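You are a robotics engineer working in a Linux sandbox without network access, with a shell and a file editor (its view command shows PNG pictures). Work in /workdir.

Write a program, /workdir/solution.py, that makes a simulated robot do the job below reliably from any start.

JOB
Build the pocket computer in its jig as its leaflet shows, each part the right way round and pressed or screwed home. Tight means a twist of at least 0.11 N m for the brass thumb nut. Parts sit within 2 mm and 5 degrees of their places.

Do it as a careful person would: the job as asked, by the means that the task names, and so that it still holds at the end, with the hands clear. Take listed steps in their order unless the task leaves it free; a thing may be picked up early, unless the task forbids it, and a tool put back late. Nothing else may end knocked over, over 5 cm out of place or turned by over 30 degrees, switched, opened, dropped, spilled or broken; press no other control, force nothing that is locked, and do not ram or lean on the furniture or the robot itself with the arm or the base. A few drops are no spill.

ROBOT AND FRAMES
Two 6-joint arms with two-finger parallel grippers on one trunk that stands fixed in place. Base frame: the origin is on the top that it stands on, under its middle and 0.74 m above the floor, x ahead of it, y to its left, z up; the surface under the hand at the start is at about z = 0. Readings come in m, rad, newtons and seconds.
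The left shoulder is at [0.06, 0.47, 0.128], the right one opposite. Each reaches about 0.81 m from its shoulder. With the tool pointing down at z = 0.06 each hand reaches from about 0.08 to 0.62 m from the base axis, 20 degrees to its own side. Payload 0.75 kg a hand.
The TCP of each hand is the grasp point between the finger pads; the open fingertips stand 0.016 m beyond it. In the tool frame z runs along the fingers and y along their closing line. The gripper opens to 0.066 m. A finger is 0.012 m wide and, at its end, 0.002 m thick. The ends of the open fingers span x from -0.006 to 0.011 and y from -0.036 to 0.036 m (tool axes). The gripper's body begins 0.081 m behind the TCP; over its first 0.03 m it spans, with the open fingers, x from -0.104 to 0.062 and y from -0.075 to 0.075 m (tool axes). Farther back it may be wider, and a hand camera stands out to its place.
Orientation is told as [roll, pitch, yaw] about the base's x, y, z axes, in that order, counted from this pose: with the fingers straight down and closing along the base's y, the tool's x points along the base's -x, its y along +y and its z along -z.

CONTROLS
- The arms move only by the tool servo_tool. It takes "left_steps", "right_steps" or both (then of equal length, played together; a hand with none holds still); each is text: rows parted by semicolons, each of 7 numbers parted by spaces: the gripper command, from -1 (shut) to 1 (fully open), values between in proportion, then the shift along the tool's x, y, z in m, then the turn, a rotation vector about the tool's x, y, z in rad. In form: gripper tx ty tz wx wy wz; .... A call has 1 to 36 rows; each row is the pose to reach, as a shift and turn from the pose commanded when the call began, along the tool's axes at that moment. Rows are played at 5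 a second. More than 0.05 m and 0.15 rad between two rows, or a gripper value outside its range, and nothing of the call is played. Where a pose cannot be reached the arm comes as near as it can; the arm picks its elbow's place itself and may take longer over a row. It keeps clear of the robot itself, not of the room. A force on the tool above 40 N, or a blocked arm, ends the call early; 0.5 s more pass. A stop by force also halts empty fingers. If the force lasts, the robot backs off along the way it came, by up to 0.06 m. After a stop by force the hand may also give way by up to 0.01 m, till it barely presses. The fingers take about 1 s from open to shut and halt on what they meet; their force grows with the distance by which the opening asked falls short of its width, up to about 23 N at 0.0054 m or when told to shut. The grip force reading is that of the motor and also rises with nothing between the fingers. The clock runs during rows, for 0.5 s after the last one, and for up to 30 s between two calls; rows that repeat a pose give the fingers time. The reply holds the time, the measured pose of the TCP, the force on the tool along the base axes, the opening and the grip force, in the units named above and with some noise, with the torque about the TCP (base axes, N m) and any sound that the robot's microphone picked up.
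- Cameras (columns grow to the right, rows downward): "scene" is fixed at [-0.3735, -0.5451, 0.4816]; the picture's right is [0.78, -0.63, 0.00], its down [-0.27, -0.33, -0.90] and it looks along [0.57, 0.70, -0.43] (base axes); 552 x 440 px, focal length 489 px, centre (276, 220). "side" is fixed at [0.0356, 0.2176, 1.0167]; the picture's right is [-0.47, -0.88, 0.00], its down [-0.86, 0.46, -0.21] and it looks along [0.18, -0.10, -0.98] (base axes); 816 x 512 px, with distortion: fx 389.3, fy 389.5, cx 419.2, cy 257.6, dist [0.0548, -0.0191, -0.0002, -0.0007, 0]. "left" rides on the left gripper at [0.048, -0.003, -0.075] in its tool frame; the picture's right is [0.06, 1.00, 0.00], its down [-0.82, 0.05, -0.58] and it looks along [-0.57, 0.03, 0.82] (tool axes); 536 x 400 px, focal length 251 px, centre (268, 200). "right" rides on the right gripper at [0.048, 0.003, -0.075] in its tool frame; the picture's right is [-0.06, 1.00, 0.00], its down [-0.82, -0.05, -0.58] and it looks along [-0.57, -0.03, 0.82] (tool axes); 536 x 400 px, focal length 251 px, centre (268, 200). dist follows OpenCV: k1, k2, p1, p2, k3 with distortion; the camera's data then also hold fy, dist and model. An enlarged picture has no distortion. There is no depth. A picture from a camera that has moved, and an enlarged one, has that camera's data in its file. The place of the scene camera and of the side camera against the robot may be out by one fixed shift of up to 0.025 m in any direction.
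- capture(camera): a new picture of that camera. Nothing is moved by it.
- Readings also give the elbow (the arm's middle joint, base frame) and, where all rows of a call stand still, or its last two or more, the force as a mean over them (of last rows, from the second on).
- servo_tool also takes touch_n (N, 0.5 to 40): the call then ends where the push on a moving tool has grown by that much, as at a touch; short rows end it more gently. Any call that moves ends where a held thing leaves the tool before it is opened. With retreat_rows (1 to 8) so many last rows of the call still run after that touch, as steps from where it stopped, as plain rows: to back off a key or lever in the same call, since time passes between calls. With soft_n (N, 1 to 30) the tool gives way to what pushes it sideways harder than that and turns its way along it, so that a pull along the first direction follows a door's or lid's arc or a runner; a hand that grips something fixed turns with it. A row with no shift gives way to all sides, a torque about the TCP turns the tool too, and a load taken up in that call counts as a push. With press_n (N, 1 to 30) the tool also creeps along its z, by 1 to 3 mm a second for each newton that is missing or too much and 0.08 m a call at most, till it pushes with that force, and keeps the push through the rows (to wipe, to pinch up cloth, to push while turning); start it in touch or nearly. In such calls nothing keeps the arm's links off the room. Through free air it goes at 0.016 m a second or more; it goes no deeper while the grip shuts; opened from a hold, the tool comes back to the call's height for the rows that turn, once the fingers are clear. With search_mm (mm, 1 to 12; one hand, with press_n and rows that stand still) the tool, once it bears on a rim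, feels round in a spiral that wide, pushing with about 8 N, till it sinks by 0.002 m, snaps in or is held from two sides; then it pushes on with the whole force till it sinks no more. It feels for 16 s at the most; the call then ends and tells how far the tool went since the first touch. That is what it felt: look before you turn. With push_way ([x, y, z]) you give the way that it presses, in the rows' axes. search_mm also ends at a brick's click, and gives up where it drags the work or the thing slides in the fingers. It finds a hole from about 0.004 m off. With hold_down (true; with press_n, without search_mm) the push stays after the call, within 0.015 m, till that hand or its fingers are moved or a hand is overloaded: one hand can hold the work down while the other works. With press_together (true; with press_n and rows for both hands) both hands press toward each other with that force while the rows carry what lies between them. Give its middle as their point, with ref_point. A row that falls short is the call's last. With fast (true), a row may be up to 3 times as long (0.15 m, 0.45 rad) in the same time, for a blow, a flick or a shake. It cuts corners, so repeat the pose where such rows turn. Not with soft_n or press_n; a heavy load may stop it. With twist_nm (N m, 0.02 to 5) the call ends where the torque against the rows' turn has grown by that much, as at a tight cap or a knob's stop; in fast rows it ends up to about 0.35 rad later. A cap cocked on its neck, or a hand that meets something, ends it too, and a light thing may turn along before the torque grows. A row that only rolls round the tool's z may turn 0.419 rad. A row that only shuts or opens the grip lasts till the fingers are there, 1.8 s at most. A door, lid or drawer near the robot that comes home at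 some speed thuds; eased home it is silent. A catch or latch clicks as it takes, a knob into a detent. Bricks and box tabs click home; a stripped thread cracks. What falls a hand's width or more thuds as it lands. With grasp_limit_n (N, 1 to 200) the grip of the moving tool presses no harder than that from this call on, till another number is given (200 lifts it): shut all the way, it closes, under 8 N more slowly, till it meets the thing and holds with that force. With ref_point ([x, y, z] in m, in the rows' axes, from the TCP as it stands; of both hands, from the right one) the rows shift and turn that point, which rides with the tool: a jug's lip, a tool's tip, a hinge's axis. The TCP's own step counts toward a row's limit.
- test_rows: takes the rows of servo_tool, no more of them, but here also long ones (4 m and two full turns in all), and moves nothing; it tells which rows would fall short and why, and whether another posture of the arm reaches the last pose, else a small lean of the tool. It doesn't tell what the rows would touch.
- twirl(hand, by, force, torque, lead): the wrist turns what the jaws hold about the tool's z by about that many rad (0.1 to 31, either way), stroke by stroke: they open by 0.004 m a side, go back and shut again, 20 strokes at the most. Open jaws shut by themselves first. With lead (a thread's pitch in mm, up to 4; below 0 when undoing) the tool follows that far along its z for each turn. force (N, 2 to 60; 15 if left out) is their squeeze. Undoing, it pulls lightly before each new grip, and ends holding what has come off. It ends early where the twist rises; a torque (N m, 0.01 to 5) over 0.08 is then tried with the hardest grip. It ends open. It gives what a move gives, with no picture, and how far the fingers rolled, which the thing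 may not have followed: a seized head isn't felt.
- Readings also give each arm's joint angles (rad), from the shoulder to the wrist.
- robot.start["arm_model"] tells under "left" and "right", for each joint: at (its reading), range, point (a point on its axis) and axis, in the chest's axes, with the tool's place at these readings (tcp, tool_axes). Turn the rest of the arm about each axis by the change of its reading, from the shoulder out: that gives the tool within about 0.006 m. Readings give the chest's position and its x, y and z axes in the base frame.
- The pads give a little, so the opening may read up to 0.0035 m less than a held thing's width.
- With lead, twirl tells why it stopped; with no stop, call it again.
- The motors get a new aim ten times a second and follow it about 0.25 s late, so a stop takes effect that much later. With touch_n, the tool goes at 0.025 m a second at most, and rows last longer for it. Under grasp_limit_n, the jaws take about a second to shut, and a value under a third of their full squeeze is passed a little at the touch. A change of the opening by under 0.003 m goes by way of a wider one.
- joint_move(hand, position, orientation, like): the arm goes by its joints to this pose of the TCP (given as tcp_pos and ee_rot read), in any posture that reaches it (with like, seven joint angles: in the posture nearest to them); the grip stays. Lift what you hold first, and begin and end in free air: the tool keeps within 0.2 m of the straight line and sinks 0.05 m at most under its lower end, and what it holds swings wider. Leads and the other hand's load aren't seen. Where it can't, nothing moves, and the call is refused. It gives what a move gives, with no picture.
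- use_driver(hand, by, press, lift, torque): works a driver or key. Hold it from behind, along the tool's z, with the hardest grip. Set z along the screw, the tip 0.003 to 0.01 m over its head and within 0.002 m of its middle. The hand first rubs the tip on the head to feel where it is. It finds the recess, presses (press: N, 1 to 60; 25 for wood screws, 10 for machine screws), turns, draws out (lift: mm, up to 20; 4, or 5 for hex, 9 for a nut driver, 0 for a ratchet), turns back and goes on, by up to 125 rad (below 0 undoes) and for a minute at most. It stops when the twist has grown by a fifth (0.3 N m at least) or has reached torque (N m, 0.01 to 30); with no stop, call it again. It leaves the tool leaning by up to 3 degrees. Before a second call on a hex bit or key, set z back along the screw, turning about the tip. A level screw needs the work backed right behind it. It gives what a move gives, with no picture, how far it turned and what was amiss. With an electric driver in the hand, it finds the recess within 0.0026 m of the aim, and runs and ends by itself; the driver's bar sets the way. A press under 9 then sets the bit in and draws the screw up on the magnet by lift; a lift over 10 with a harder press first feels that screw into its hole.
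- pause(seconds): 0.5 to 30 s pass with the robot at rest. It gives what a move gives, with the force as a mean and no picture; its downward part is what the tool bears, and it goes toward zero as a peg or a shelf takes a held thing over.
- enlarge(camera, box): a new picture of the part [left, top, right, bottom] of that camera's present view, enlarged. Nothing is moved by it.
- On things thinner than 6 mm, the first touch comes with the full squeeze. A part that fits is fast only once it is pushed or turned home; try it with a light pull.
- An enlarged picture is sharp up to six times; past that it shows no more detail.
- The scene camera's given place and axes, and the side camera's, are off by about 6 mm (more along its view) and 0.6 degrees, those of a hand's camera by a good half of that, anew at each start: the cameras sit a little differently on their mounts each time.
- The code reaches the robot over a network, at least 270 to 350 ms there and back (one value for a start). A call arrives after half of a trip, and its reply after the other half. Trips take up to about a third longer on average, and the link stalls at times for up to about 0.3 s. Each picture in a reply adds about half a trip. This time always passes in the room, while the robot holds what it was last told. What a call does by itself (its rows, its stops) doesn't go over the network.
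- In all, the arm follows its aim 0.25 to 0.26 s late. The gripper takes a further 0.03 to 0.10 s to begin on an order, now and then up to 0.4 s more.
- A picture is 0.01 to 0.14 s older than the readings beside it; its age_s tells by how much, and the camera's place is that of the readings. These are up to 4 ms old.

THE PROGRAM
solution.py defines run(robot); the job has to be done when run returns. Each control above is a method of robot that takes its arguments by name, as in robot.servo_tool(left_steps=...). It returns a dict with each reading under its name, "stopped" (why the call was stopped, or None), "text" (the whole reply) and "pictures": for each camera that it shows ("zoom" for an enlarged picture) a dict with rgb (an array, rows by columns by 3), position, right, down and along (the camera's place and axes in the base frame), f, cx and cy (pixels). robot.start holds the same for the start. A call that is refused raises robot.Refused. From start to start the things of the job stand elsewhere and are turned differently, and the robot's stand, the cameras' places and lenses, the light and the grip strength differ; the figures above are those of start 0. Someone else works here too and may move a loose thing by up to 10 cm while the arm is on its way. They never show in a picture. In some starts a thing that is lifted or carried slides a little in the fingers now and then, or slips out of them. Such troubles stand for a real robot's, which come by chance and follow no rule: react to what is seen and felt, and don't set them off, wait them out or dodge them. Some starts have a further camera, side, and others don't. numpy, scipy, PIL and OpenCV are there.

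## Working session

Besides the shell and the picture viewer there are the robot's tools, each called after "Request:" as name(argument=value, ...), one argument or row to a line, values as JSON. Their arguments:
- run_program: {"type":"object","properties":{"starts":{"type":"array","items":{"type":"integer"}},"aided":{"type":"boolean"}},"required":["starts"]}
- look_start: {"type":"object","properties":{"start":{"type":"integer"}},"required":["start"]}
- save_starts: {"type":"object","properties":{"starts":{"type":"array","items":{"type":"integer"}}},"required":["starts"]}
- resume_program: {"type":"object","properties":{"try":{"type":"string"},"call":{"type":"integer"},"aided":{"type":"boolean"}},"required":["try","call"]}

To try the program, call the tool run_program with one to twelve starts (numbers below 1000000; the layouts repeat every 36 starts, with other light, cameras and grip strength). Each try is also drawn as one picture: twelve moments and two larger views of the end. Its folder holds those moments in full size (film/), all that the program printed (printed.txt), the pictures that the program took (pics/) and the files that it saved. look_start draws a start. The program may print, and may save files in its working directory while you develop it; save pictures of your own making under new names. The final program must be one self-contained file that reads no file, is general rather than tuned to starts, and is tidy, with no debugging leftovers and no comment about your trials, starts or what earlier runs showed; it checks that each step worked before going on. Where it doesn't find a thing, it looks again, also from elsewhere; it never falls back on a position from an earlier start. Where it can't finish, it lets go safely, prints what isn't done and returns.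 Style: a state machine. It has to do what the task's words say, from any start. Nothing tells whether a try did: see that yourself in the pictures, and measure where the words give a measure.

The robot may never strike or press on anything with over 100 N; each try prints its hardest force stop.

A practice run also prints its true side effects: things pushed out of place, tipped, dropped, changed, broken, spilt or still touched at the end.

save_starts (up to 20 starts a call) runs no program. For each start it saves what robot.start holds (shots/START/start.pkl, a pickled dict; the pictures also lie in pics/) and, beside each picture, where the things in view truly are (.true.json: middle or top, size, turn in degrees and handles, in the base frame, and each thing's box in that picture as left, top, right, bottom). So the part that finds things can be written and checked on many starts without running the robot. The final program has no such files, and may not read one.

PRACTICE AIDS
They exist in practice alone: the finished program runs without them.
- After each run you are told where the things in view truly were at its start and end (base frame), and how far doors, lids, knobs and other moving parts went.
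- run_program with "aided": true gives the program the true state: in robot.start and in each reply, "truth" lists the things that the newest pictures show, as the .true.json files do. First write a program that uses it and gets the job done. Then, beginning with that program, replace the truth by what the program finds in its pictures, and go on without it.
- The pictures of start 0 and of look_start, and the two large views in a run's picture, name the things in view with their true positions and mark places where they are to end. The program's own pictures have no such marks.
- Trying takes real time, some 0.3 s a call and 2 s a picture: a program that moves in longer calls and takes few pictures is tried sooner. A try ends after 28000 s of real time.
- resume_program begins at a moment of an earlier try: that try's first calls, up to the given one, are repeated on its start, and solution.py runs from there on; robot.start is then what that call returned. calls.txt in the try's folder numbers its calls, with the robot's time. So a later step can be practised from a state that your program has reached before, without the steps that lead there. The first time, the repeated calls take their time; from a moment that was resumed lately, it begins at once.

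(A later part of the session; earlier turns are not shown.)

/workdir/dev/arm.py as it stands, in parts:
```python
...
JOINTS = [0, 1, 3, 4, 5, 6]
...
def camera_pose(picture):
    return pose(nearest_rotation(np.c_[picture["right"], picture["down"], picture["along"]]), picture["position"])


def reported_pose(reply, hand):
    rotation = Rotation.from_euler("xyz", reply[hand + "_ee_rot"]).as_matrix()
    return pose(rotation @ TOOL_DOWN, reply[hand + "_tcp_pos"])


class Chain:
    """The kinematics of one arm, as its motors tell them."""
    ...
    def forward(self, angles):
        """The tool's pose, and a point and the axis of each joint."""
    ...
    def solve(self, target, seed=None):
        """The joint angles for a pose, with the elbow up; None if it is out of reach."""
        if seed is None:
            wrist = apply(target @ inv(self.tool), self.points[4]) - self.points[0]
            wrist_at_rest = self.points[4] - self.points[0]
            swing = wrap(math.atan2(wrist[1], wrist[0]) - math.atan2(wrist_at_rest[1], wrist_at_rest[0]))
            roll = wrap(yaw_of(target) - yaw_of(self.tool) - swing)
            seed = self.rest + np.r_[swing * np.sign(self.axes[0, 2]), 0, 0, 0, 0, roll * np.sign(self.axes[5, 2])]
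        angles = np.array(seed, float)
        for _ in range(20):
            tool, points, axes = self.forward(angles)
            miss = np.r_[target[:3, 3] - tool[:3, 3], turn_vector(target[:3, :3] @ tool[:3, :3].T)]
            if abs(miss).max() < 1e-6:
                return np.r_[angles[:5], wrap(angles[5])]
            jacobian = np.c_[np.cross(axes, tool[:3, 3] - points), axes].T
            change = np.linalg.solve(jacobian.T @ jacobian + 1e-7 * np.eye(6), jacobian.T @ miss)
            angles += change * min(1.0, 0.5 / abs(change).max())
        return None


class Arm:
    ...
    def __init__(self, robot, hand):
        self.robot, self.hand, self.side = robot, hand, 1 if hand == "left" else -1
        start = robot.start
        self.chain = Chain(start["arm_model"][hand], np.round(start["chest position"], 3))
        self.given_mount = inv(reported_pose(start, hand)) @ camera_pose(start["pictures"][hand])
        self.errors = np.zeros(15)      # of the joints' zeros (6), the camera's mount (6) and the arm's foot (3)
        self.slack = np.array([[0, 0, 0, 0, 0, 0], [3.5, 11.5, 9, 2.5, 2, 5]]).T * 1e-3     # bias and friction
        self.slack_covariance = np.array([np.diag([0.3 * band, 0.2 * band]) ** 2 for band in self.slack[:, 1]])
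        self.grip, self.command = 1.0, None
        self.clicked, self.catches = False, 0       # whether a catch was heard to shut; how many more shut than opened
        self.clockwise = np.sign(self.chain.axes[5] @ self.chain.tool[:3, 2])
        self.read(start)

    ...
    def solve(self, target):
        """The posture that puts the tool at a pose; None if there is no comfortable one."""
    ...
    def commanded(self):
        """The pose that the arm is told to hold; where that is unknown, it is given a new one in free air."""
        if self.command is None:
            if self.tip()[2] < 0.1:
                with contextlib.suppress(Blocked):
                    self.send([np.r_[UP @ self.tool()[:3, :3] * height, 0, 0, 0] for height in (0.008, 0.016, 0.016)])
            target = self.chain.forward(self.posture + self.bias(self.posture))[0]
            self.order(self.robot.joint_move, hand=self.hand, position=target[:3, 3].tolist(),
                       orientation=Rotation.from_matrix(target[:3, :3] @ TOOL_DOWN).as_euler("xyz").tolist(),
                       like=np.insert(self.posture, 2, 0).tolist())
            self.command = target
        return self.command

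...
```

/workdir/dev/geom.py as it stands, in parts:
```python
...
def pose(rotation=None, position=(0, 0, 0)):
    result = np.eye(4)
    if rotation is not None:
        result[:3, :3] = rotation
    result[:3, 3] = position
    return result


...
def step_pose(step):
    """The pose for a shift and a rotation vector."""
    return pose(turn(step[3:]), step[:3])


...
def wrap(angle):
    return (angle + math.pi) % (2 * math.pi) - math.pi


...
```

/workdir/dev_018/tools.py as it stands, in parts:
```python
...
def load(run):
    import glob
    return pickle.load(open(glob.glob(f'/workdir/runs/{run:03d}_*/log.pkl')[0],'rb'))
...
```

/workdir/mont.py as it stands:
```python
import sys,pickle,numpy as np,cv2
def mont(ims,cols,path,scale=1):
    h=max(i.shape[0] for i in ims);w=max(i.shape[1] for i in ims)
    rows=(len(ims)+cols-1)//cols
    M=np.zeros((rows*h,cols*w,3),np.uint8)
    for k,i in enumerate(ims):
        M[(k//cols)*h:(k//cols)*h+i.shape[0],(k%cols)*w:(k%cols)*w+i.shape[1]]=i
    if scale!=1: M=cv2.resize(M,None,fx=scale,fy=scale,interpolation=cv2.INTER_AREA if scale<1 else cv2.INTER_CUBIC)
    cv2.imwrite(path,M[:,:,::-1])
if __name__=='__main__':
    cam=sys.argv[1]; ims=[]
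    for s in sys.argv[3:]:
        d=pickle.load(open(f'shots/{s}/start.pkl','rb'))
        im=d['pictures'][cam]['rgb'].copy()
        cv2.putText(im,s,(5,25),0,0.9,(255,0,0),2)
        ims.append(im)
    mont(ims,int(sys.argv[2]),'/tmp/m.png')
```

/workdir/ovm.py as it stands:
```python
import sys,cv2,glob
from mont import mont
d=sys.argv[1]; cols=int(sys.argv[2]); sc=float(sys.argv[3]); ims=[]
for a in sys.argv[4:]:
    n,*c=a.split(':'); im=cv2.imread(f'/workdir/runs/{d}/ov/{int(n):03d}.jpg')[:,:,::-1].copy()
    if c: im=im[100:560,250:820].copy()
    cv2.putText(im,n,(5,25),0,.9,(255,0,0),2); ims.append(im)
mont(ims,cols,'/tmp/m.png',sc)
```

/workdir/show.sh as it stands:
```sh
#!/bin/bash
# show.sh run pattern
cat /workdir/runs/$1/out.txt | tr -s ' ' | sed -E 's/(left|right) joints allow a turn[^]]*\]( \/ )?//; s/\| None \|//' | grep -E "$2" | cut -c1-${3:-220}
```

```bash
cd /workdir; ./show.sh 019_start11 '.' 230 | awk -F'[# ]' '$2>=355 && $2<=470' | grep -v -E 'jig \[|held|straddle' | sed -E 's/the torque against.*grown/torque/' | cut -c1-200 | head -80
```

```text
#355 misfit [-0.05 -1.33 19.3 -0.64 -0.44 -0.05] 
#355 truth [('le frame', [0.244, 0.0, 0.04], [0.027, 0.052], -90.0, 1)] 
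#357 misfit [-0.54 -1.02 16.9 -0.52 -0.5 -0.03] 
#357 truth [('le frame', [0.244, 0.001, 0.037], [0.025, 0.049], -90.0, 1)] 
#359 misfit [-0.76 0.32 15.1 0.16 -0.47 -0.02] 
#359 truth [('le frame', [0.245, 0.001, 0.035], [0.023, 0.048], -90.0, 0)] 
#360 push 4 [ -0.15 -1.21 -15.64 0.18 0.22 0.06] F[-4. 10. 1.] Mz 0.02 w15.1 
#361 push 7 [ -0.13 -1.16 -15.68 -0.1 0.37 0.03] F[-3. 7. 6.] Mz -0.16 w15.1 
#362 misfit [-1.73 -1.31 15.34 0.06 -0.16 -0.01] 
#362 truth [('le frame', [0.244, 0.002, 0.035], [0.024, 0.047], -90.0, 0)] 
#362 PECK failed [0. 0.] [-1.04 -0.79] 
#365 misfit [-2.3 0.22 22.02 0.29 0.19 0.33] 
#365 truth [('le frame', [0.245, 0.003, 0.042], [0.03, 0.055], -90.0, 1)] 
#367 misfit [ 1.52 0.82 18.5 0.4 -0.61 -0.06] 
#367 truth [('le frame', [0.246, -0.001, 0.039], [0.026, 0.052], -90.0, 1)] 
#368 push 4 [ 0.08 -0.98 -15.69 -0.05 0.62 0.12] F[-5. 10. 0.] Mz -0.07 w15.1 
#369 push 4 [ -1.19 -0.43 -13.55 -0.1 0.33 0.1 ] F[ 0. -1. 2.] Mz 0.04 w15.1 
#370 push 4 [ -0.28 -0.71 -10.23 0.32 0.58 0.18] F[-2. 3. 1.] Mz 0.12 w15.1 
#371 push 4 [-0.33 0.17 -6.85 0.16 0.87 -0.16] F[0. 0. 2.] Mz -0.02 w15.1 
#372 push 4 [ 0.04 -0.31 -0.39 0.03 0.69 0.01] F[ 2. -7. 4.] Mz 0.1 w15.1 
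#373 push 4 [-0.08 -0.27 -0.53 0.26 0.59 -0. ] F[-3. 7. 4.] Mz 0.11 w15.1 
#374 push 7 [-0.18 -0.18 -0.51 0.31 0.71 0. ] F[-5. 10. 8.] Mz -0.02 w15.1 
#375 misfit [-0.44 0.1 0.3 -0.02 -0.18 0.05] 
#375 truth [('le frame', [0.245, 0.001, 0.021], [0.009, 0.032], -90.0, 0)] 
#379 STATE State.PRESS middle frame 
#379 STATE State.INSPECT middle frame 
#380 INSPECT middle frame [0.89 s0.84 n450 l0.94 v0.51 f1.0] [-0.47 0.04 -0.01 0.05 -0.04 -0.08] 0 o189
#380 truth [('le frame', [0.245, 0.001, 0.021], [0.009, 0.032], -90.0, 0)] 
#380 STATE State.NEXT_PART middle frame 
#380 STATE State.PLAN brass thumb nut 
#380 plan right 0 0.21 False [ 263.79 -341.05 -0.08] [250.57 59.2 31.9 ] 
#383 base back shell [0.00 s0.76 n621 l0.00 v0.00 f0.0] [-0.01 0. 0. 0. -0. 0.05] o191
#383 STATE State.TAKE brass thumb nut 
#385 follow brass thumb nut [0.82 s0.72 n36 l0.94 v1.00 f1.0] [ 0.01 -0.22 -0.02 -0.01 -0.01 -0. ] o192
#387 follow brass thumb nut [0.75 s0.59 n51 l0.96 v1.00 f1.0] [ 0.2 -0.08 -0.02 0.04 -0.18 0. ] o193
#389 push 4 [-0.28 0.66 -0.96 -0.09 0.1 -0.07] F[-1. -0. 4.] Mz 0.07 w24.5 
#390 push 7 [-0.35 0.55 -0.95 0.03 0.11 0.34] F[-2. -1. 8.] Mz -0.14 w24.1 
#391 felt 0.96 0.93 
#392 follow brass thumb nut [0.66 s0.46 n59 l0.96 v1.00 f1.0] [-0.43 0.23 -0.03 0. 0.02 -0. ] o194
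#392 take miss [-0.66 0.16 0. 0.15 0.07 0.24] 
#393 closed 13.00 
#394 gripped brass thumb nut [0.73 s0.56 n48 l0.95 v0.99 f1.0] [ 0.06 -0.06 -0.04 0. 0.03 0. ] o195
#394 STATE State.INSERT brass thumb nut 
#398 misfit [ 1.12 2.05 36.82 -0.24 0.3 -0.04] 
#398 truth [('humb nut', [0.42, -0.104, 0.006], [0.0, 0.011], 109.0, 0), ('humb nut', [0.247, 0.061, 0.073], [0.067, 0.079], 114.0, 0)] 
#400 misfit [ 2.16 1.29 14.66 -0.41 -0.19 -0.3 ] 
#400 truth [('humb nut', [0.42, -0.104, 0.006], [0.0, 0.011], 109.0, 0), ('humb nut', [0.247, 0.06, 0.051], [0.045, 0.057], 114.0, 1)] 
#402 misfit [ 0.77 -1.06 12.53 -0.3 -0.22 0.03] 
#402 truth [('humb nut', [0.42, -0.104, 0.006], [0.0, 0.011], 109.0, 0), ('humb nut', [0.244, 0.061, 0.049], [0.043, 0.054], 114.0, 1)] 
#404 misfit [ 0.16 -0.79 12.84 -0.24 -0.03 0.03] 
#404 truth [('humb nut', [0.42, -0.104, 0.006], [0.0, 0.011], 109.0, 0), ('humb nut', [0.244, 0.062, 0.049], [0.044, 0.055], 114.0, 0)] 
#405 push 4 [ 0.78 -0.47 -8.56 0.11 -0.04 0.01] F[0. 1. 2.] Mz -0.07 w12.8 
#406 push 4 [ 0.5 0.24 -5.53 -0. -0.33 0.01] F[0. 2. 4.] Mz 0.04 w12.8 
#407 push 4 [ 0.6 0.34 -5.53 0. -0.44 0. ] F[0. 0. 7.] Mz 0.01 w12.8 
#408 push 7 [ 0.5 0.34 -5.43 0. -0.44 0. ] F[ 1. 2. 10.] Mz -0.03 w12.8 
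#409 misfit [ 0.07 0.04 5.7 -0.12 -0.46 0.09] 
#409 truth [('humb nut', [0.42, -0.104, 0.006], [0.0, 0.011], 109.0, 0), ('humb nut', [0.245, 0.062, 0.042], [0.037, 0.048], 114.0, 0)] 
#409 STATE State.SCREW brass thumb nut 
#419 stroke False F[-1. -2. -1.] Mz 0.11 w13.5 
#428 stroke False F[-3. 0. 1.] Mz 0.1 w0.0 
#440 SETBACK the fingers cannot be set round the nut 
#440 STATE State.RECOVER brass thumb nut 
#440 truth [('humb nut', [0.42, -0.104, 0.006], [0.0, 0.011], 109.0, 0), ('humb nut', [0.251, 0.065, 0.04], [0.029, 0.052], 107.0, 74)] 
#444 STATE State.FIND brass thumb nut 
#447 discover brass thumb nut [0.29 s0.27 n26 l0.31 v1.00 f1.0] [252.82 56.92 34.59] o209
#449 discover brass thumb nut [0.17 s0.22 n18 l0.12 v1.00 f1.0] [253.3 61.81 34.83] o210
#452 discover brass thumb nut [0.56 s0.56 n16 l0.56 v0.86 f1.0] [272.05 56.04 9.11] o211
#452 discover brass thumb nut [0.00 s0.00 n6 l0.09 v0.45 f1.0] [208.99 134.21 -0. ] o212
#452 STATE State.SURVEY brass thumb nut 
```

```bash
cd /workdir; ./show.sh 019_start11 '.' 230 | awk -F'[# ]' '$2>=409 && $2<=441' | cut -c1-200 | head -60; cd dev; cat lg.py; python lg.py 019_start11 424 425 426 427 428 429
```

```text
#409 held brass thumb nut [0.81 s0.72 n43 l0.91 v0.98 f1.0] [0.77 s0.66 n47 l0.89 v0.99 f1.0] [ 0.09 0.05 0.45 -0.01 0.08 -0. ] o205
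#409 jig [0.00 s0.65 n380 l0.00 v0.00 f0.0] [ 0.59 0.27 0.4 0.08 -0.05 -0.08] o206
#409 misfit [ 0.07 0.04 5.7 -0.12 -0.46 0.09] 
#409 truth [('humb nut', [0.42, -0.104, 0.006], [0.0, 0.011], 109.0, 0), ('humb nut', [0.245, 0.062, 0.042], [0.037, 0.048], 114.0, 0)] 
#409 STATE State.SCREW brass thumb nut 
#411 straddle [-0.53 0.07 1.23] 
#413 jig [0.00 s0.76 n291 l0.00 v0.00 f0.0] [ 0.21 -0.12 -0.29 -0.05 0.05 0.01] o207
#413 straddle [-0.58 -0.24 1.65] 
#414 straddle [-0.38 1.38 2.08] 
#415 straddle [ 0.72 0.75 -3.36] 
#416 straddle [ 0.07 0.13 -3.25] 
#417 straddle [-0.01 0.38 -0.26] 
#419 stroke False F[-1. -2. -1.] Mz 0.11 w13.5 
#421 straddle [-1.28 0.02 3.56] 
#422 straddle [0.28 1.45 1.41] 
#424 jig [0.00 s0.76 n303 l0.00 v0.00 f0.0] [-0.38 -0.09 -0.07 -0.12 0.12 0.01] o208
#424 straddle [0.27 0.14 4.02] 
#425 straddle [ 0.27 -0.51 3.87] 
#426 straddle [ 0.46 -0.31 -0.31] 
#428 stroke False F[-3. 0. 1.] Mz 0.1 w0.0 
#430 straddle [-23.98 9.47 4.57] 
#431 straddle [-20.52 10.96 4.43] 
#432 straddle [-20.13 10.58 4.43] 
#433 straddle [-20.13 10.31 4.24] 
#434 straddle [-19.47 9.77 4.25] 
#435 straddle [-18.96 9.36 4.03] 
#436 straddle [-18.13 9.58 3.13] 
#437 straddle [-16.68 9.19 3.2 ] 
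#438 straddle [-14.34 7.97 4.31] 
#439 straddle [-12.21 7.56 3.99] 
#440 SETBACK the fingers cannot be set round the nut 
#440 STATE State.RECOVER brass thumb nut 
#440 truth [('humb nut', [0.42, -0.104, 0.006], [0.0, 0.011], 109.0, 0), ('humb nut', [0.251, 0.065, 0.04], [0.029, 0.052], 107.0, 74)] 
import pickle,sys
def extra(r): return ' / '.join(l for l in r.get('text','').split('\n') if l and not l.startswith(('left_','right_','time_s','chest')) and 'joints allow' not in l)
if __name__=='__main__':
    L=pickle.load(open(f'/workdir/runs/{sys.argv[1]}/log.pkl','rb'))
    for n in map(int,sys.argv[2:]):
        c=L[n]; h='left' if 'left' in str(c[1]) else 'right'
        print(n,c[0],h,c[2].get(h+'_joint angles'),c[2].get(h+'_tcp_pos'),c[2].get(h+'_ee_rot'),c[2].get('refused',''),extra(c[2])[:400])
424 capture right None None None  taken
425 servo_tool right [1.255, 0.866, 0.0, 0.791, -0.052, 1.489, -2.693] [0.2457, 0.0642, 0.0522] [0.049, 0.019, -2.332]  
426 servo_tool right [1.253, 0.874, 0.0, 0.789, -0.051, 1.485, -2.693] [0.2459, 0.0644, 0.048] [0.049, 0.016, -2.333]  
427 servo_tool right [1.248, 0.874, 0.0, 0.792, -0.054, 1.484, -2.691] [0.2496, 0.0626, 0.0471] [0.052, 0.015, -2.338]  
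428 servo_tool right [1.278, 0.866, 0.0, 0.787, -0.042, 1.487, 2.69] [0.2317, 0.0697, 0.0532] [0.039, -0.018, -1.41]  
429 servo_tool right [1.279, 0.864, 0.0, 0.791, -0.042, 1.48, 2.695] [0.2314, 0.0705, 0.0526] [0.04, -0.014, -1.412]  
```

```bash
cd /workdir; ./show.sh 019_start11 'STATE|SETBACK|stroke|truth|straddle|discover' 230 | awk -F'[# ]' '$2>=452 && $2<=725' | grep -v -E 'discover (screen|keyb)' | cut -c1-180 | head -120
```

```text
#452 discover brass thumb nut [0.56 s0.56 n16 l0.56 v0.86 f1.0] [272.05 56.04 9.11] o211
#452 discover brass thumb nut [0.00 s0.00 n6 l0.09 v0.45 f1.0] [208.99 134.21 -0. ] o212
#452 STATE State.SURVEY brass thumb nut 
#502 discover brass thumb nut [0.82 s0.82 n17 l0.82 v1.00 f1.0] [ 423.86 -109.1 -0.23] o215
#502 discover brass thumb nut [0.51 s0.43 n21 l0.61 v1.00 f1.0] [ 235.57 -458.71 0.11] o216
#502 STATE State.PLAN brass thumb nut 
#504 STATE State.TAKE brass thumb nut 
#516 STATE State.INSERT brass thumb nut 
#520 truth [('humb nut', [0.244, 0.061, 0.067], [0.061, 0.072], -23.0, 1), ('humb nut', [0.265, 0.061, 0.019], [0.009, 0.029], 122.0, 133)] 
#522 truth [('humb nut', [0.243, 0.06, 0.047], [0.041, 0.052], -23.0, 1), ('humb nut', [0.265, 0.061, 0.019], [0.009, 0.029], 122.0, 133)] 
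#524 truth [('humb nut', [0.245, 0.061, 0.048], [0.043, 0.054], -23.0, 1), ('humb nut', [0.265, 0.061, 0.019], [0.009, 0.029], 122.0, 133)] 
#530 truth [('humb nut', [0.245, 0.061, 0.042], [0.037, 0.048], -23.0, 0), ('humb nut', [0.265, 0.061, 0.019], [0.009, 0.029], 122.0, 134)] 
#530 STATE State.SCREW brass thumb nut 
#532 straddle [-0.22 0.44 3.49] 
#533 straddle [ 0.64 -0.06 0.74] 
#535 straddle [-0.07 -0.69 1.23] 
#536 straddle [-0.94 0.04 -0.45] 
#537 straddle [ 0.45 -0.57 2.39] 
#538 straddle [-0.28 -0.26 -2.28] 
#539 straddle [-0.6 -1.47 -0.9 ] 
#540 straddle [-0.89 -0.76 -0.38] 
#542 stroke False F[1. 2. 2.] Mz 0.09 w13.5 
#544 straddle [-1.24 1.37 3.36] 
#545 straddle [-1.26 -1.23 -0.75] 
#546 straddle [-0.77 0.6 -0.44] 
#548 straddle [-1.25 -2.48 -1.26] 
#549 straddle [-0.63 -1.69 1.9 ] 
#550 straddle [ 0.54 -0.84 1.49] 
#552 stroke False F[ 2. -3. 2.] Mz 0.12 w0.0 
#554 straddle [25.81 -6.89 7.14] 
#555 straddle [24.14 -6.24 7.77] 
#556 straddle [24.05 -6.11 7.07] 
#557 straddle [24.92 -6.02 5.54] 
#558 straddle [24.9 -6.45 5.54] 
#559 straddle [24.64 -7.56 5.55] 
#560 straddle [24.61 -7.96 5.34] 
#561 straddle [24.59 -8.36 4.64] 
#562 straddle [24.62 -8.67 4.52] 
#563 straddle [24.38 -9.33 4.62] 
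#564 SETBACK the fingers cannot be set round the nut 
#564 STATE State.RECOVER brass thumb nut 
#564 truth [('humb nut', [0.251, 0.062, 0.04], [0.029, 0.05], 121.0, 76), ('humb nut', [0.264, 0.062, 0.018], [0.009, 0.027], 118.0, 143)] 
#568 STATE State.FIND brass thumb nut 
#571 discover brass thumb nut [0.98 s1.00 n16 l0.96 v0.85 f1.0] [252.54 59.57 28.1 ] o234
#571 STATE State.PLAN brass thumb nut 
#573 STATE State.SCREW brass thumb nut 
#581 straddle [-0.25 -1.45 17.15] 
#582 straddle [-0.33 -1.16 1.03] 
#584 straddle [ 0.47 -0.38 0.75] 
#586 stroke False F[ 1. -3. 0.] Mz 0.12 w13.3 
#588 straddle [-0.67 -0.12 0.74] 
#590 straddle [ 1.61 -1.24 0.64] 
#591 straddle [-2.42 1.1 -0.71] 
#592 straddle [ 0.48 -0.04 -0.39] 
#594 stroke False F[-1. 2. -0.] Mz 0.06 w13.9 
#596 straddle [-0.28 0.07 -0.5 ] 
#598 straddle [ 0.64 0.3 -0.3 ] 
#600 stroke False F[ 1. -3. -0.] Mz 0.1 w14.0 
#602 straddle [-0.77 0.26 -0.51] 
#604 straddle [ 0.26 -0.22 -0.45] 
#606 stroke False F[-0. 0. -0.] Mz 0.07 w14.4 
#608 straddle [-1.17 0.27 -0.49] 
#610 straddle [ 0.94 -0.2 -0.46] 
#611 straddle [-2.33 0.77 0.28] 
#612 straddle [ 0.01 -0.45 -0.11] 
#614 stroke False F[-0. -1. -0.] Mz 0.07 w13.3 
#616 straddle [-0.09 -0.25 -0.22] 
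#618 straddle [ 1.13 -0.25 -0.22] 
#619 straddle [-1.78 0.1 0.95] 
#620 straddle [-0.56 0.82 -0.26] 
#622 stroke False F[ 1. -2. 0.] Mz 0.13 w13.7 
#624 straddle [-0.74 -0.12 -0.22] 
#626 straddle [ 1.44 -0.37 -0.33] 
#627 straddle [-1.75 -0.66 1.69] 
#628 straddle [-0.05 -1.35 1.06] 
#629 straddle [-0.94 0.37 0.76] 
#631 stroke True F[-0. 0. 0.] Mz 0.07 w13.0 
#631 truth [('humb nut', [0.245, 0.062, 0.038], [0.032, 0.043], 172.0, 0), ('humb nut', [0.264, 0.064, 0.015], [0.009, 0.02], 112.0, 180)] 
#633 straddle [ 0.13 0.05 -0.03] 
#635 straddle [ 2.38 -1.5 -0.09] 
#636 straddle [-1.56 0.09 1.17] 
#637 straddle [ 0.32 0.13 -0.37] 
#639 stroke stopped True -0.90 F[ 1. -3. 1.] Mz -0.04 w13.0 stopped in row 12 (left hand): the torque grew by the amount asked; the commanded pose is now the measured one 
#640 truth [('humb nut', [0.245, 0.062, 0.037], [0.032, 0.043], 65.0, 0), ('humb nut', [0.264, 0.064, 0.015], [0.009, 0.02], 112.0, 180)] 
#643 straddle [-3.55 2.82 5.99] 
#644 straddle [ 0.06 -0.1 0.55] 
#646 straddle [2.01 0.13 0.42] 
#647 straddle [-1.72 1.29 -0.62] 
#648 straddle [ 1.17 -0.2 -0.57] 
#649 straddle [ 0.13 -1.37 -0.39] 
#650 straddle [-0.64 0.31 -0.56] 
#652 stroke stopped True -2.34 F[ 1. -3. 0.] Mz -0.07 w13.1 stopped in row 3 (left hand): the torque grew by the amount asked; the commanded pose is now the measured one 
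#653 truth [('humb nut', [0.245, 0.062, 0.037], [0.032, 0.043], 60.0, 0), ('humb nut', [0.264, 0.064, 0.015], [0.009, 0.02], 112.0, 180)] 
#656 straddle [-2.85 2.03 6.74] 
#657 straddle [-0.44 0.69 0.37] 
#659 straddle [ 1.44 -0.28 0.2 ] 
#660 straddle [-2.05 0.93 -0.85] 
#661 straddle [ 0.42 -0.05 -0.79] 
#664 truth [('humb nut', [0.245, 0.062, 0.037], [0.032, 0.043], 50.0, 0), ('humb nut', [0.264, 0.063, 0.015], [0.009, 0.02], 112.0, 180)] 
#669 STATE State.PRESS brass thumb nut 
#669 STATE State.INSPECT brass thumb nut 
#670 truth [('humb nut', [0.245, 0.062, 0.037], [0.032, 0.043], 50.0, 0), ('humb nut', [0.264, 0.063, 0.015], [0.009, 0.02], 112.0, 180)] 
#670 STATE State.NEXT_PART brass thumb nut 
#670 STATE State.SURVEY brass thumb nut 
#718 discover brass thumb nut [0.62 s0.53 n19 l0.73 v1.00 f1.0] [ 240.01 -459.71 0.41] o254
#718 STATE State.PLAN brass thumb nut 
#720 STATE State.TAKE brass thumb nut 
#722 SETBACK the brass thumb nut is not where it was 
#722 STATE State.RECOVER brass thumb nut 
#722 truth [('humb nut', [0.245, 0.062, 0.037], [0.032, 0.043], 50.0, 0), ('humb nut', [0.264, 0.063, 0.015], [0.009, 0.02], 112.0, 180)] 
```

```bash
cd /workdir/dev; cat > n1.py <<'E'
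import pickle,sys,numpy as np
L=pickle.load(open(f'/workdir/runs/{sys.argv[1]}/log.pkl','rb'))
for n in range(int(sys.argv[2]),int(sys.argv[3])+1):
    c=L[n]; h='left' if 'left' in str(c[1]) else 'right'
    if c[0]=='capture': print(n,'cap'); continue
    r=c[2]; a=c[1]; rows=a.get(h+'_steps','').split(';')
    print(n,h[0],len(rows),rows[-1].split(' ')[0][:5],a.get('grasp_limit_n',''),'q',r.get(h+'_joint angles'),'p',np.round(np.array(r.get(h+'_tcp_pos'))*1e3,1),'w',r[h+'_grip_width'],'gf',r[h+'_grasp_force'],'F',r[h+'_force'],(r['stopped'] or '')[:60])
E
python n1.py 019_start11 408 431; python n1.py 019_start11 540 553
```

```text
408 r 3 -1.00  q [1.255, 0.874, 0.0, 0.784, -0.052, 1.491, 2.819] p [246.   64.8  49.3] w 0.0128 gf 27.2 F [0.7, 1.8, 11.0] 
409 cap
410 r 3 -1.00  q [1.255, 0.874, 0.0, 0.782, -0.052, 1.491, 2.819] p [245.9  64.9  49.4] w 0.0128 gf 27.6 F [2.7, 7.7, -0.1] 
411 r 2 -0.24  q [1.255, 0.874, 0.0, 0.782, -0.049, 1.492, 2.819] p [245.1  64.7  49.7] w 0.0248 gf 0.0 F [-0.7, -3.0, -1.7] 
412 r 18 -0.24  q [1.255, 0.874, 0.0, 0.782, -0.049, 1.492, -2.695] p [245.2  64.7  49.8] w 0.0248 gf 0.0 F [-1.4, -1.1, -0.7] 
413 cap
414 r 4 -0.24  q [1.255, 0.874, 0.0, 0.778, -0.047, 1.489, -2.695] p [245.1  65.7  50.3] w 0.0248 gf 0.1 F [1.1, 4.0, 0.3] 
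415 r 4 -0.24  q [1.255, 0.869, 0.0, 0.808, -0.052, 1.461, -2.695] p [246.1  65.   44.9] w 0.0248 gf 0.0 F [2.9, 9.8, -1.1] 
416 r 4 -0.24  q [1.255, 0.867, 0.0, 0.812, -0.051, 1.463, -2.695] p [245.5  64.4  45. ] w 0.0248 gf 0.1 F [4.2, 11.3, -0.1] 
417 r 4 -0.24  q [1.255, 0.862, 0.0, 0.812, -0.051, 1.464, -2.695] p [245.4  64.6  48. ] w 0.0248 gf 0.0 F [3.1, 8.2, 0.1] 
418 r 2 -1.00 5 q [1.255, 0.862, 0.0, 0.817, -0.049, 1.463, -2.695] p [244.8  63.8  46.3] w 0.0135 gf 5.7 F [-0.2, -1.7, 0.5] 
419 r 18 -1.00  q [1.255, 0.862, 0.0, 0.801, -0.049, 1.473, 2.693] p [244.6  65.5  51.3] w 0.0135 gf 5.9 F [-0.5, -2.7, -0.7] 
420 r 3 -1.00  q [1.255, 0.862, 0.0, 0.799, -0.049, 1.48, 2.695] p [244.2  64.1  51.5] w 0.0135 gf 6.0 F [0.0, -0.6, -1.1] 
421 r 2 -0.24  q [1.255, 0.862, 0.0, 0.799, -0.049, 1.48, 2.695] p [244.2  64.3  51.8] w 0.0256 gf 0.1 F [-3.0, -8.3, -1.9] 
422 r 4 -0.24  q [1.255, 0.866, 0.0, 0.799, -0.054, 1.471, 2.695] p [245.6  65.7  49.7] w 0.0256 gf 0.0 F [3.7, 11.0, 1.1] 
423 r 18 -0.24  q [1.255, 0.866, 0.0, 0.792, -0.056, 1.48, -2.693] p [246.3  65.2  52.3] w 0.0256 gf 0.5 F [2.1, 5.4, 1.6] 
424 cap
425 r 4 -0.24  q [1.255, 0.866, 0.0, 0.791, -0.052, 1.489, -2.693] p [245.7  64.2  52.2] w 0.0256 gf 0.1 F [-2.8, -10.1, 0.0] 
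426 r 4 -0.24  q [1.253, 0.874, 0.0, 0.789, -0.051, 1.485, -2.693] p [245.9  64.4  48. ] w 0.0256 gf 0.0 F [1.2, 1.6, -0.8] 
427 r 2 -1.00 5 q [1.248, 0.874, 0.0, 0.792, -0.054, 1.484, -2.691] p [249.6  62.6  47.1] w 0.0153 gf 3.7 F [1.4, 0.1, -1.6] 
428 r 18 -1.00  q [1.278, 0.866, 0.0, 0.787, -0.042, 1.487, 2.69] p [231.7  69.7  53.2] w 0.0 gf 20.8 F [-3.5, -2.5, 1.5] 
429 r 3 -1.00  q [1.279, 0.864, 0.0, 0.791, -0.042, 1.48, 2.695] p [231.4  70.5  52.6] w 0.0 gf 20.9 F [3.9, 13.8, 1.9] 
430 r 2 -0.24  q [1.293, 0.864, 0.0, 0.791, -0.031, 1.48, 2.695] p [221.5  73.6  52.7] w 0.0247 gf 0.0 F [-1.3, 7.4, 0.7] 
431 r 4 -0.24  q [1.29, 0.862, 0.0, 0.794, -0.035, 1.466, 2.658] p [224.8  75.   52.6] w 0.0248 gf 0.1 F [-4.4, -2.6, -1.3] 
540 r 4 -0.24  q [1.255, 0.845, 0.0, 0.845, -0.051, 1.442, -2.698] p [244.3  63.   47.9] w 0.0248 gf 0.1 F [0.1, 0.3, -0.6] 
541 r 2 -1.00 5 q [1.255, 0.845, 0.0, 0.846, -0.051, 1.438, -2.698] p [244.3  63.2  47.4] w 0.0135 gf 5.4 F [0.2, -1.0, 0.0] 
542 r 18 -1.00  q [1.257, 0.845, 0.0, 0.834, -0.047, 1.445, 2.69] p [244.   65.3  51.2] w 0.0135 gf 4.0 F [1.7, 5.5, 1.7] 
543 r 3 -1.00  q [1.257, 0.845, 0.0, 0.833, -0.047, 1.454, 2.691] p [243.4  64.1  51.4] w 0.0135 gf 4.7 F [-3.7, -9.9, -2.4] 
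544 r 2 -0.24  q [1.257, 0.845, 0.0, 0.833, -0.047, 1.447, 2.691] p [243.9  65.   51.6] w 0.0256 gf 0.1 F [1.9, 6.5, 0.7] 
545 r 4 -0.24  q [1.257, 0.85, 0.0, 0.833, -0.049, 1.454, 2.69] p [244.   62.6  47.5] w 0.0256 gf 0.1 F [-2.0, -9.1, -2.7] 
546 r 4 -0.24  q [1.255, 0.85, 0.0, 0.834, -0.049, 1.445, 2.69] p [244.4  64.3  47.8] w 0.0256 gf 0.1 F [3.2, 11.0, 0.5] 
547 r 18 -0.24  q [1.255, 0.85, 0.0, 0.838, -0.051, 1.452, -2.693] p [244.5  62.3  46.7] w 0.0256 gf 0.1 F [-3.6, -9.7, -1.7] 
548 cap
549 r 4 -0.24  q [1.255, 0.855, 0.0, 0.817, -0.051, 1.473, -2.697] p [244.9  62.2  50.4] w 0.0256 gf 0.1 F [-4.1, -11.7, -0.9] 
550 r 4 -0.24  q [1.253, 0.855, 0.0, 0.819, -0.052, 1.466, -2.697] p [246.  63.  50.] w 0.0256 gf 0.0 F [-2.1, -6.0, 0.0] 
551 r 2 -1.00 5 q [1.248, 0.855, 0.0, 0.819, -0.054, 1.464, -2.697] p [249.3  62.3  50.2] w 0.0153 gf 5.7 F [0.7, 0.3, 0.9] 
552 r 18 -1.00  q [1.232, 0.848, 0.0, 0.819, -0.058, 1.459, 2.693] p [258.8  60.4  54. ] w 0.0 gf 0.0 F [4.2, 4.8, 2.6] 
553 r 3 -1.00  q [1.232, 0.848, 0.0, 0.817, -0.059, 1.456, 2.693] p [259.5  61.3  54.4] w 0.0 gf 0.0 F [4.6, 12.3, 1.2] 
```

```bash
cd /workdir; python ovm.py 019_start11 2 0.5 207 208 209 210 && echo ok
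```

```text
ok
```

```bash
cd /workdir/dev; cat base.py; cat > n2.py <<'E'
import pickle,sys,numpy as np
from arm import *
np.set_printoptions(precision=2,suppress=True,linewidth=200)
class R: pass
def data(run):
    L=pickle.load(open(f'/workdir/runs/{run}/log.pkl','rb'))
    S=L[0][2]; out={}
    for h in('left','right'):
        ch=Chain(S['arm_model'][h],np.round(S['chest position'],3)); cmd=None; rows=[]
        for n,(k,a,r) in enumerate(L[1:],1):
            mine=a.get('hand')==h or h+'_steps' in a
            if not mine: continue
            if 'refused' in r: cmd=None; continue
            if k=='joint_move': cmd=pose(Rotation.from_euler('xyz',a['orientation']).as_matrix()@TOOL_DOWN,a['position'])
            elif k=='servo_tool' and cmd is not None: cmd=cmd@step_pose(np.array(a[h+'_steps'].split(';')[-1].split(),float)[1:])
            if r['stopped'] or 'out of reach' in r['text']: cmd=None
            if cmd is None: continue
            q=ch.solve(reported_pose(r,h),np.array(r[h+'_joint angles'])[JOINTS])
            if q is None: continue
            qc=ch.solve(cmd,q)
            if qc is None: continue
            tool,pts,ax=ch.forward(q); J=np.c_[np.cross(ax,tool[:3,3]-pts),ax]
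            tau=J@np.r_[r[h+'_force'],r[h+'_moment']]
            e,w=(pts[[2,4]]-pts[1])@np.cross(ax[1],UP); t=(tool[:3,3]-pts[4])@np.cross(ax[1],UP)
            rows.append(np.r_[n,wrap(qc-q),tau,e,w-e,t,q,r[h+'_grip_width']])
        out[h]=np.array(rows)
    return out
if __name__=='__main__':
  for run in sys.argv[1:]:
    for h,D in data(run).items():
        print(run,h,len(D))
        for j in range(6):
            X=np.c_[np.ones(len(D)),D[:,7+j]]
            if j in(1,2,4): X=np.c_[X,D[:,13:16]]
            y=D[:,1+j]; ok=abs(y)<.08
            for _ in range(3):
                c=np.linalg.lstsq(X[ok],y[ok],rcond=None)[0]; res=y-X@c; ok=abs(res)<3*res[ok].std()
            print('  j',j,'coef',c*1e3,'K',round(-1/c[1],1),'res',round(res[ok].std()*1e3,2),'ysd',round(y[ok].std()*1e3,2),'tau sd',D[:,7+j].std().round(2))
E
python n2.py 019_start11 019_start5 019_start14
```

```text
import numpy as np, cv2, time, pickle
from scipy.spatial.transform import Rotation as Rot
R0=np.diag([-1.,1,-1])
def Rof(e): return Rot.from_euler('xyz',e).as_matrix()@R0
def eof(R): return Rot.from_matrix(R@R0).as_euler('xyz')
def T_(R,p):
    T=np.eye(4);T[:3,:3]=R;T[:3,3]=p;return T
def rv(w): return Rot.from_rotvec(w).as_matrix()
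def lg(R): return Rot.from_matrix(R).as_rotvec()
inv=np.linalg.inv
class Log:
    """wraps robot; logs every call (pictures without pixels; they lie in pics/NNN_cam.png)"""
    def __init__(s,robot):
        s.robot=robot; s.log=[('start',{},robot.start)]; s.start=robot.start; s.Refused=robot.Refused; s.tag=None
    def __getattr__(s,n):
        def f(**k):
            try: r=getattr(s.robot,n)(**k)
            except s.Refused as e:
                s.log.append((n,dict(k,tag=s.tag),dict(refused=str(e)))); raise
            c=dict(r); c['pictures']={a:{x:y for x,y in p.items() if x!='rgb'} for a,p in (r.get('pictures') or {}).items()}
            s.log.append((n,dict(k,tag=s.tag),c)); return r
        return f
    def save(s): pickle.dump(s.log,open('log.pkl','wb'))
019_start11 left 337
  j 0 coef [ 0.11 -1.94] K 515.7 res 2.02 ysd 2.06 tau sd 0.23
  j 1 coef [ -8.4   -3.98 -47.03  -1.8   25.67] K 251.0 res 4.87 ysd 8.01 tau sd 0.94
  j 2 coef [  1.07  -1.53  13.86 -36.71 -22.63] K 655.5 res 3.86 ysd 4.8 tau sd 1.31
  j 3 coef [-0.14 -3.82] K 262.1 res 1.97 ysd 2.04 tau sd 0.13
  j 4 coef [  3.98  -1.28  -7.61 -12.24 -19.2 ] K 782.6 res 2.88 ysd 3.22 tau sd 0.85
  j 5 coef [  0.62 -25.77] K 38.8 res 2.96 ysd 3.32 tau sd 0.06
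019_start11 right 303
  j 0 coef [  1.23 -12.06] K 82.9 res 4.51 ysd 12.06 tau sd 0.93
  j 1 coef [  -9.2    -3.66  -52.61    7.41 -115.71] K 273.1 res 5.4 ysd 9.38 tau sd 1.41
  j 2 coef [  7.94  -0.55   9.87 -63.08 -95.74] K 1825.3 res 4.76 ysd 5.22 tau sd 1.63
  j 3 coef [ -0.85 -12.79] K 78.2 res 3.08 ysd 5.39 tau sd 0.35
  j 4 coef [ -1.41  -2.26   3.68   5.91 -11.43] K 442.2 res 3.61 ysd 4.43 tau sd 1.1
  j 5 coef [  2.37 -30.41] K 32.9 res 4.28 ysd 4.72 tau sd 0.06
019_start5 left 88
  j 0 coef [-3.52 -1.92] K 520.4 res 2.07 ysd 2.14 tau sd 0.27
  j 1 coef [ -5.49  -4.47 -40.6   -1.54 -57.95] K 223.5 res 4.93 ysd 8.47 tau sd 1.36
  j 2 coef [ -13.08   -1.61  -18.65    9.68 -110.92] K 621.5 res 4.57 ysd 5.34 tau sd 1.41
  j 3 coef [ 0.14 -6.  ] K 166.6 res 2.54 ysd 2.65 tau sd 0.13
  j 4 coef [-6.68 -1.7  11.68 14.54 89.76] K 587.8 res 3.05 ysd 3.66 tau sd 0.94
  j 5 coef [  1.08 -25.35] K 39.4 res 2.61 ysd 3.01 tau sd 0.06
019_start5 right 335
  j 0 coef [ 0.4  -0.82] K 1223.3 res 1.29 ysd 1.31 tau sd 0.28
  j 1 coef [ -1.44  -3.71 -58.25 -22.    -9.82] K 269.3 res 4.66 ysd 8.12 tau sd 1.29
  j 2 coef [  1.45  -0.51   4.8  -37.33 -31.3 ] K 1979.2 res 3.12 ysd 3.34 tau sd 1.44
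  j 3 coef [ 0.72 -4.2 ] K 238.0 res 2.01 ysd 2.07 tau sd 0.16
  j 4 coef [ -1.52  -2.14  -3.95   6.69 -17.67] K 468.1 res 2.72 ysd 3.43 tau sd 0.97
  j 5 coef [ -0.18 -36.87] K 27.1 res 2.7 ysd 3.59 tau sd 0.06
019_start14 left 67
  j 0 coef [ 0.02 -2.87] K 348.4 res 2.04 ysd 2.18 tau sd 0.27
  j 1 coef [  -8.09   -3.94  -48.5    -1.06 -161.78] K 253.6 res 5.23 ysd 8.37 tau sd 1.38
  j 2 coef [ -17.28   -1.1     1.87   26.88 -222.12] K 912.4 res 3.57 ysd 4.02 tau sd 1.48
  j 3 coef [ 1.35 -9.7 ] K 103.0 res 2.59 ysd 2.96 tau sd 0.15
  j 4 coef [ 13.11  -1.82  -1.49 -45.53  55.37] K 548.7 res 2.98 ysd 3.57 tau sd 0.85
  j 5 coef [ -0.49 -11.05] K 90.5 res 3.33 ysd 3.38 tau sd 0.05
019_start14 right 342
  j 0 coef [-0.05 -0.45] K 2201.6 res 1.16 ysd 1.16 tau sd 0.25
  j 1 coef [  -6.02   -3.7   -50.54  -10.8  -218.4 ] K 270.4 res 5.07 ysd 7.84 tau sd 1.13
  j 2 coef [  7.79  -1.16   1.23 -63.16 -75.75] K 863.1 res 3.92 ysd 4.48 tau sd 1.49
  j 3 coef [ 0.46 -0.65] K 1532.8 res 1.92 ysd 1.92 tau sd 0.13
  j 4 coef [ -3.05  -1.5    1.65  13.67 100.18] K 664.7 res 2.8 ysd 3.23 tau sd 0.94
  j 5 coef [ -0.08 -31.92] K 31.3 res 2.77 ysd 3.4 tau sd 0.06
```

```bash
cd /workdir/dev; cat > n3.py <<'E'
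from n2 import *
D=data(sys.argv[1])[sys.argv[2]]
for d in D:
    if int(sys.argv[3])<=d[0]<=int(sys.argv[4]): print(int(d[0]),'q',(d[16:21]*1e3).round(1),'cmd',((d[16:21]+d[1:6])*1e3).round(1),'d',(d[1:6]*1e3).round(1),'tau',d[7:12].round(2))
E
python n3.py 019_start11 right 396 431; python n3.py 019_start11 right 530 552
```

```text
397 q [1248.8  850.7  725.3  -45.3 1559.1] cmd [1253.3  830.   726.5  -47.1 1546.9] d [  4.4 -20.7   1.3  -1.8 -12.2] tau [-0.17  2.32  4.27 -0.08  3.41]
399 q [1249.4  856.   788.6  -45.8 1497.9] cmd [1253.9  835.2  775.6  -48.4 1496.1] d [  4.5 -20.8 -13.   -2.6  -1.8] tau [-0.28  2.19  3.58 -0.07  2.56]
401 q [1255.   862.3  784.1  -48.3 1497.3] cmd [1255.3  838.2  776.   -48.6 1493.3] d [  0.3 -24.1  -8.1  -0.3  -4. ] tau [-0.04  1.47  2.71 -0.06  2.05]
403 q [1254.4  862.2  783.3  -47.1 1494.5] cmd [1255.1  838.   775.   -48.5 1493.7] d [  0.6 -24.1  -8.3  -1.4  -0.8] tau [-0.03  0.42  0.38  0.06  0.22]
405 q [1254.4  867.1  786.7  -47.7 1488. ] cmd [1254.9  856.5  781.   -51.  1492.3] d [  0.5 -10.5  -5.7  -3.3   4.3] tau [-0.14 -2.36 -1.89 -0.03 -0.66]
406 q [1254.3  873.   785.7  -51.2 1487.3] cmd [1255.7  863.3  782.5  -52.9 1491.8] d [ 1.4 -9.7 -3.2 -1.7  4.5] tau [ 0.61 -3.05 -2.39  0.25 -0.81]
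407 q [1254.4  876.   780.1  -51.8 1491.8] cmd [1255.5  869.1  781.5  -50.7 1490.4] d [ 1.2 -6.8  1.4  1.2 -1.4] tau [-0.01 -0.66  1.73  0.06  2.15]
408 q [1254.3  875.4  781.4  -51.9 1491. ] cmd [1255.7  878.5  779.8  -51.2 1495.4] d [ 1.3  3.1 -1.6  0.7  4.4] tau [-0.07 -6.24 -3.57 -0.05 -0.23]
410 q [1254.6  875.8  780.5  -51.8 1491.6] cmd [1254.9  849.7  775.5  -49.4 1490.4] d [  0.3 -26.1  -5.    2.5  -1.2] tau [-0.02 -0.55 -1.77 -0.15 -1.59]
411 q [1254.8  874.2  782.4  -49.  1492.2] cmd [1254.9  849.7  775.5  -49.4 1490.4] d [  0.1 -24.5  -7.   -0.4  -1.8] tau [-0.22  1.07  1.07 -0.07  0.48]
412 q [1254.5  874.2  782.1  -49.  1492.4] cmd [1255.   849.8  775.2  -50.  1490.6] d [  0.4 -24.4  -6.9  -1.   -1.8] tau [0.47 0.48 0.51 0.16 0.27]
414 q [1254.9  873.6  781.5  -48.  1488.7] cmd [1254.6  851.1  777.   -47.2 1487. ] d [ -0.4 -22.4  -4.5   0.8  -1.7] tau [ 0.1  -0.42 -0.94 -0.02 -0.75]
415 q [1254.1  868.6  809.   -51.7 1461. ] cmd [1256.2  839.4  800.2  -51.4 1466.4] d [  2.1 -29.3  -8.8   0.2   5.4] tau [ 0.29 -0.24 -2.05  0.11 -2.05]
416 q [1254.3  867.4  811.1  -50.4 1462.9] cmd [1255.3  837.8  799.7  -49.2 1467.5] d [  1.  -29.6 -11.4   1.1   4.5] tau [-0.15 -0.97 -2.79 -0.02 -2.43]
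417 q [1254.5  861.5  812.2  -50.3 1463.3] cmd [1255.6  835.6  801.8  -49.9 1466.2] d [  1.  -25.9 -10.5   0.4   3. ] tau [-0.16 -0.68 -1.96 -0.03 -1.67]
418 q [1254.8  861.7  817.5  -49.5 1461.8] cmd [1255.6  835.6  801.8  -49.9 1466.2] d [  0.7 -26.1 -15.7  -0.4   4.4] tau [-0.22 -0.22  0.17 -0.    0.26]
419 q [1255.8  863.8  796.6  -48.3 1477.3] cmd [1255.4  835.5  802.   -49.2 1466.1] d [ -0.4 -28.4   5.4  -0.9 -11.2] tau [-0.12  0.5   0.72  0.    0.44]
420 q [1255.8  859.   805.   -48.7 1476.9] cmd [1257.1  837.8  787.3  -47.8 1477.7] d [  1.2 -21.2 -17.7   0.9   0.8] tau [-0.09  0.77  0.57  0.04  0.22]
421 q [1256.   860.   802.2  -48.7 1478.7] cmd [1257.1  837.8  787.3  -47.8 1477.7] d [  1.1 -22.1 -15.    0.9  -1. ] tau [0.06 1.72 2.54 0.09 1.73]
422 q [1256.1  864.6  800.7  -53.7 1469.8] cmd [1257.2  840.2  792.9  -53.8 1474.6] d [  1.1 -24.4  -7.8  -0.1   4.8] tau [ 0.06 -1.39 -2.83 -0.03 -2.18]
423 q [1254.8  865.1  791.1  -54.2 1481.7] cmd [1257.4  840.3  792.7  -54.5 1474.7] d [  2.6 -24.7   1.6  -0.3  -6.9] tau [-0.23 -1.24 -1.68 -0.02 -1.05]
425 q [1254.8  866.9  787.8  -53.  1490.3] cmd [1255.8  843.2  787.6  -49.9 1478.5] d [  1.  -23.7  -0.2   3.1 -11.9] tau [-0.42  0.87  2.43 -0.16  2.17]
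426 q [1254.1  873.8  788.9  -51.7 1485.2] cmd [1256.1  848.4  778.5  -50.4 1485.7] d [  1.9 -25.4 -10.4   1.3   0.6] tau [-0.31  0.34 -0.16 -0.05 -0.35]
427 q [1247.7  874.   791.7  -54.  1484.3] cmd [1256.1  848.4  778.5  -50.4 1485.7] d [  8.3 -25.6 -13.1   3.6   1.4] tau [-0.68  0.82  0.31 -0.36 -0.15]
428 q [1277.9  865.4  787.   -42.8 1487.7] cmd [1255.9  848.2  778.7  -49.7 1485.6] d [-21.9 -17.2  -8.3  -6.9  -2.1] tau [ 1.56 -0.67  0.23  0.62  0.59]
429 q [1278.5  865.1  789.7  -42.  1481.5] cmd [1279.1  840.1  777.7  -42.2 1487.7] d [  0.6 -25.  -12.   -0.2   6.2] tau [ 0.25 -2.09 -3.73  0.03 -2.8 ]
430 q [1293.2  862.3  794.3  -31.7 1476.8] cmd [1279.1  840.1  777.7  -42.2 1487.7] d [-14.  -22.2 -16.6 -10.5  10.9] tau [ 1.86 -0.93 -1.75  0.8  -1.37]
431 q [1289.5  862.8  793.9  -35.3 1465.7] cmd [1255.3  838.8  796.8  -48.1 1469.4] d [-34.2 -24.    2.9 -12.8   3.7] tau [1.98 0.8  1.01 0.79 0.52]
531 q [1255.2  851.5  818.7  -54.4 1462.6] cmd [1256.8  827.2  815.3  -53.9 1457. ] d [  1.6 -24.3  -3.4   0.5  -5.7] tau [0.06 2.09 3.34 0.1  2.29]
532 q [1255.4  851.8  817.4  -52.2 1463.3] cmd [1256.8  827.2  815.3  -53.9 1457. ] d [  1.4 -24.6  -2.2  -1.7  -6.4] tau [0.08 1.45 2.79 0.03 2.12]
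533 q [1255.8  856.5  817.9  -57.6 1461.7] cmd [1257.8  835.4  804.4  -55.3 1467.1] d [  2.  -21.  -13.6   2.3   5.4] tau [-0.72  0.02 -0.   -0.24 -0.07]
534 q [1255.8  856.5  817.3  -55.2 1462.1] cmd [1257.9  835.6  804.1  -55.9 1467.2] d [  2.2 -21.  -13.2  -0.8   5.2] tau [ 0.49 -0.98 -2.03  0.21 -1.6 ]
536 q [1256.   858.3  818.8  -50.3 1462. ] cmd [1257.   832.8  810.8  -52.1 1461.3] d [  1.  -25.5  -8.   -1.8  -0.7] tau [ 0.3  -0.84 -1.81  0.04 -1.46]
537 q [1255.5  850.1  824.9  -56.  1459.1] cmd [1258.4  834.6  805.7  -55.8 1465. ] d [  2.9 -15.5 -19.1   0.2   5.9] tau [-0.37  0.59  0.6  -0.11  0.32]
538 q [1255.9  856.8  827.9  -53.5 1452.6] cmd [1257.9  833.4  811.8  -54.4 1459.7] d [  2.  -23.3 -16.1  -1.    7.1] tau [-0.16 -0.39 -1.94  0.04 -1.81]
539 q [1256.1  849.6  836.7  -54.4 1451.3] cmd [1258.3  831.4  814.8  -55.5 1457.2] d [  2.2 -18.2 -21.9  -1.1   5.8] tau [-0.09  0.22 -0.67  0.04 -0.86]
540 q [1255.9  845.6  842.6  -51.6 1443.6] cmd [1256.5  827.4  823.7  -50.7 1449.2] d [  0.5 -18.1 -19.    0.9   5.6] tau [ 0.02  0.32  0.11  0.04 -0.06]
541 q [1255.6  845.   845.3  -50.2 1439.7] cmd [1256.5  827.4  823.7  -50.7 1449.2] d [  0.9 -17.6 -21.7  -0.5   9.5] tau [-0.32 -0.03  0.1  -0.06  0.07]
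542 q [1256.6  845.3  832.   -48.  1445.8] cmd [1256.3  827.3  823.9  -50.  1449.1] d [ -0.2 -18.   -8.1  -2.    3.3] tau [ 0.19 -1.29 -1.73 -0.02 -1.05]
543 q [1256.8  846.9  828.2  -47.5 1456.2] cmd [1258.4  825.2  818.9  -49.2 1450.5] d [  1.6 -21.8  -9.3  -1.7  -5.7] tau [0.14 2.06 3.05 0.19 2.01]
544 q [1256.6  843.5  834.1  -48.1 1445.6] cmd [1258.4  825.2  818.9  -49.2 1450.5] d [  1.8 -18.3 -15.2  -1.1   4.9] tau [ 0.18 -0.84 -1.71  0.06 -1.28]
545 q [1255.7  849.7  836.   -49.7 1452.2] cmd [1255.7  829.3  821.1  -49.8 1451.9] d [  0.  -20.5 -14.9  -0.1  -0.3] tau [-0.62  2.17  2.87 -0.19  1.75]
546 q [1255.5  848.8  836.7  -48.5 1442.9] cmd [1255.3  828.2  822.9  -49.8 1449.4] d [ -0.2 -20.6 -13.8  -1.3   6.5] tau [ 0.33 -1.1  -2.72  0.11 -2.19]
547 q [1254.7  852.2  834.1  -49.9 1453.9] cmd [1255.5  828.3  822.7  -50.5 1449.5] d [  0.8 -23.8 -11.4  -0.6  -4.4] tau [0.05 1.67 2.79 0.13 1.94]
549 q [1254.4  854.3  817.6  -51.3 1472. ] cmd [1254.4  839.4  800.5  -49.5 1470.4] d [ -0.1 -14.9 -17.1   1.8  -1.6] tau [-0.01  1.4   3.05  0.15  2.41]
550 q [1253.5  855.3  817.2  -52.5 1466.5] cmd [1255.5  838.3  803.2  -52.3 1465.9] d [  2.1 -17.  -14.1   0.3  -0.6] tau [-0.01  0.56  1.52  0.12  1.33]
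551 q [1248.1  856.   815.2  -54.3 1466.4] cmd [1255.5  838.3  803.2  -52.3 1465.9] d [  7.4 -17.8 -12.1   2.   -0.5] tau [-0.4  -0.52 -0.35 -0.18 -0.06]
552 q [1232.7  846.7  820.5  -58.4 1456.8] cmd [1255.4  838.2  803.4  -51.6 1465.8] d [ 22.7  -8.5 -17.1   6.9   9. ] tau [-1.15 -1.84 -2.07 -0.62 -1.12]
```

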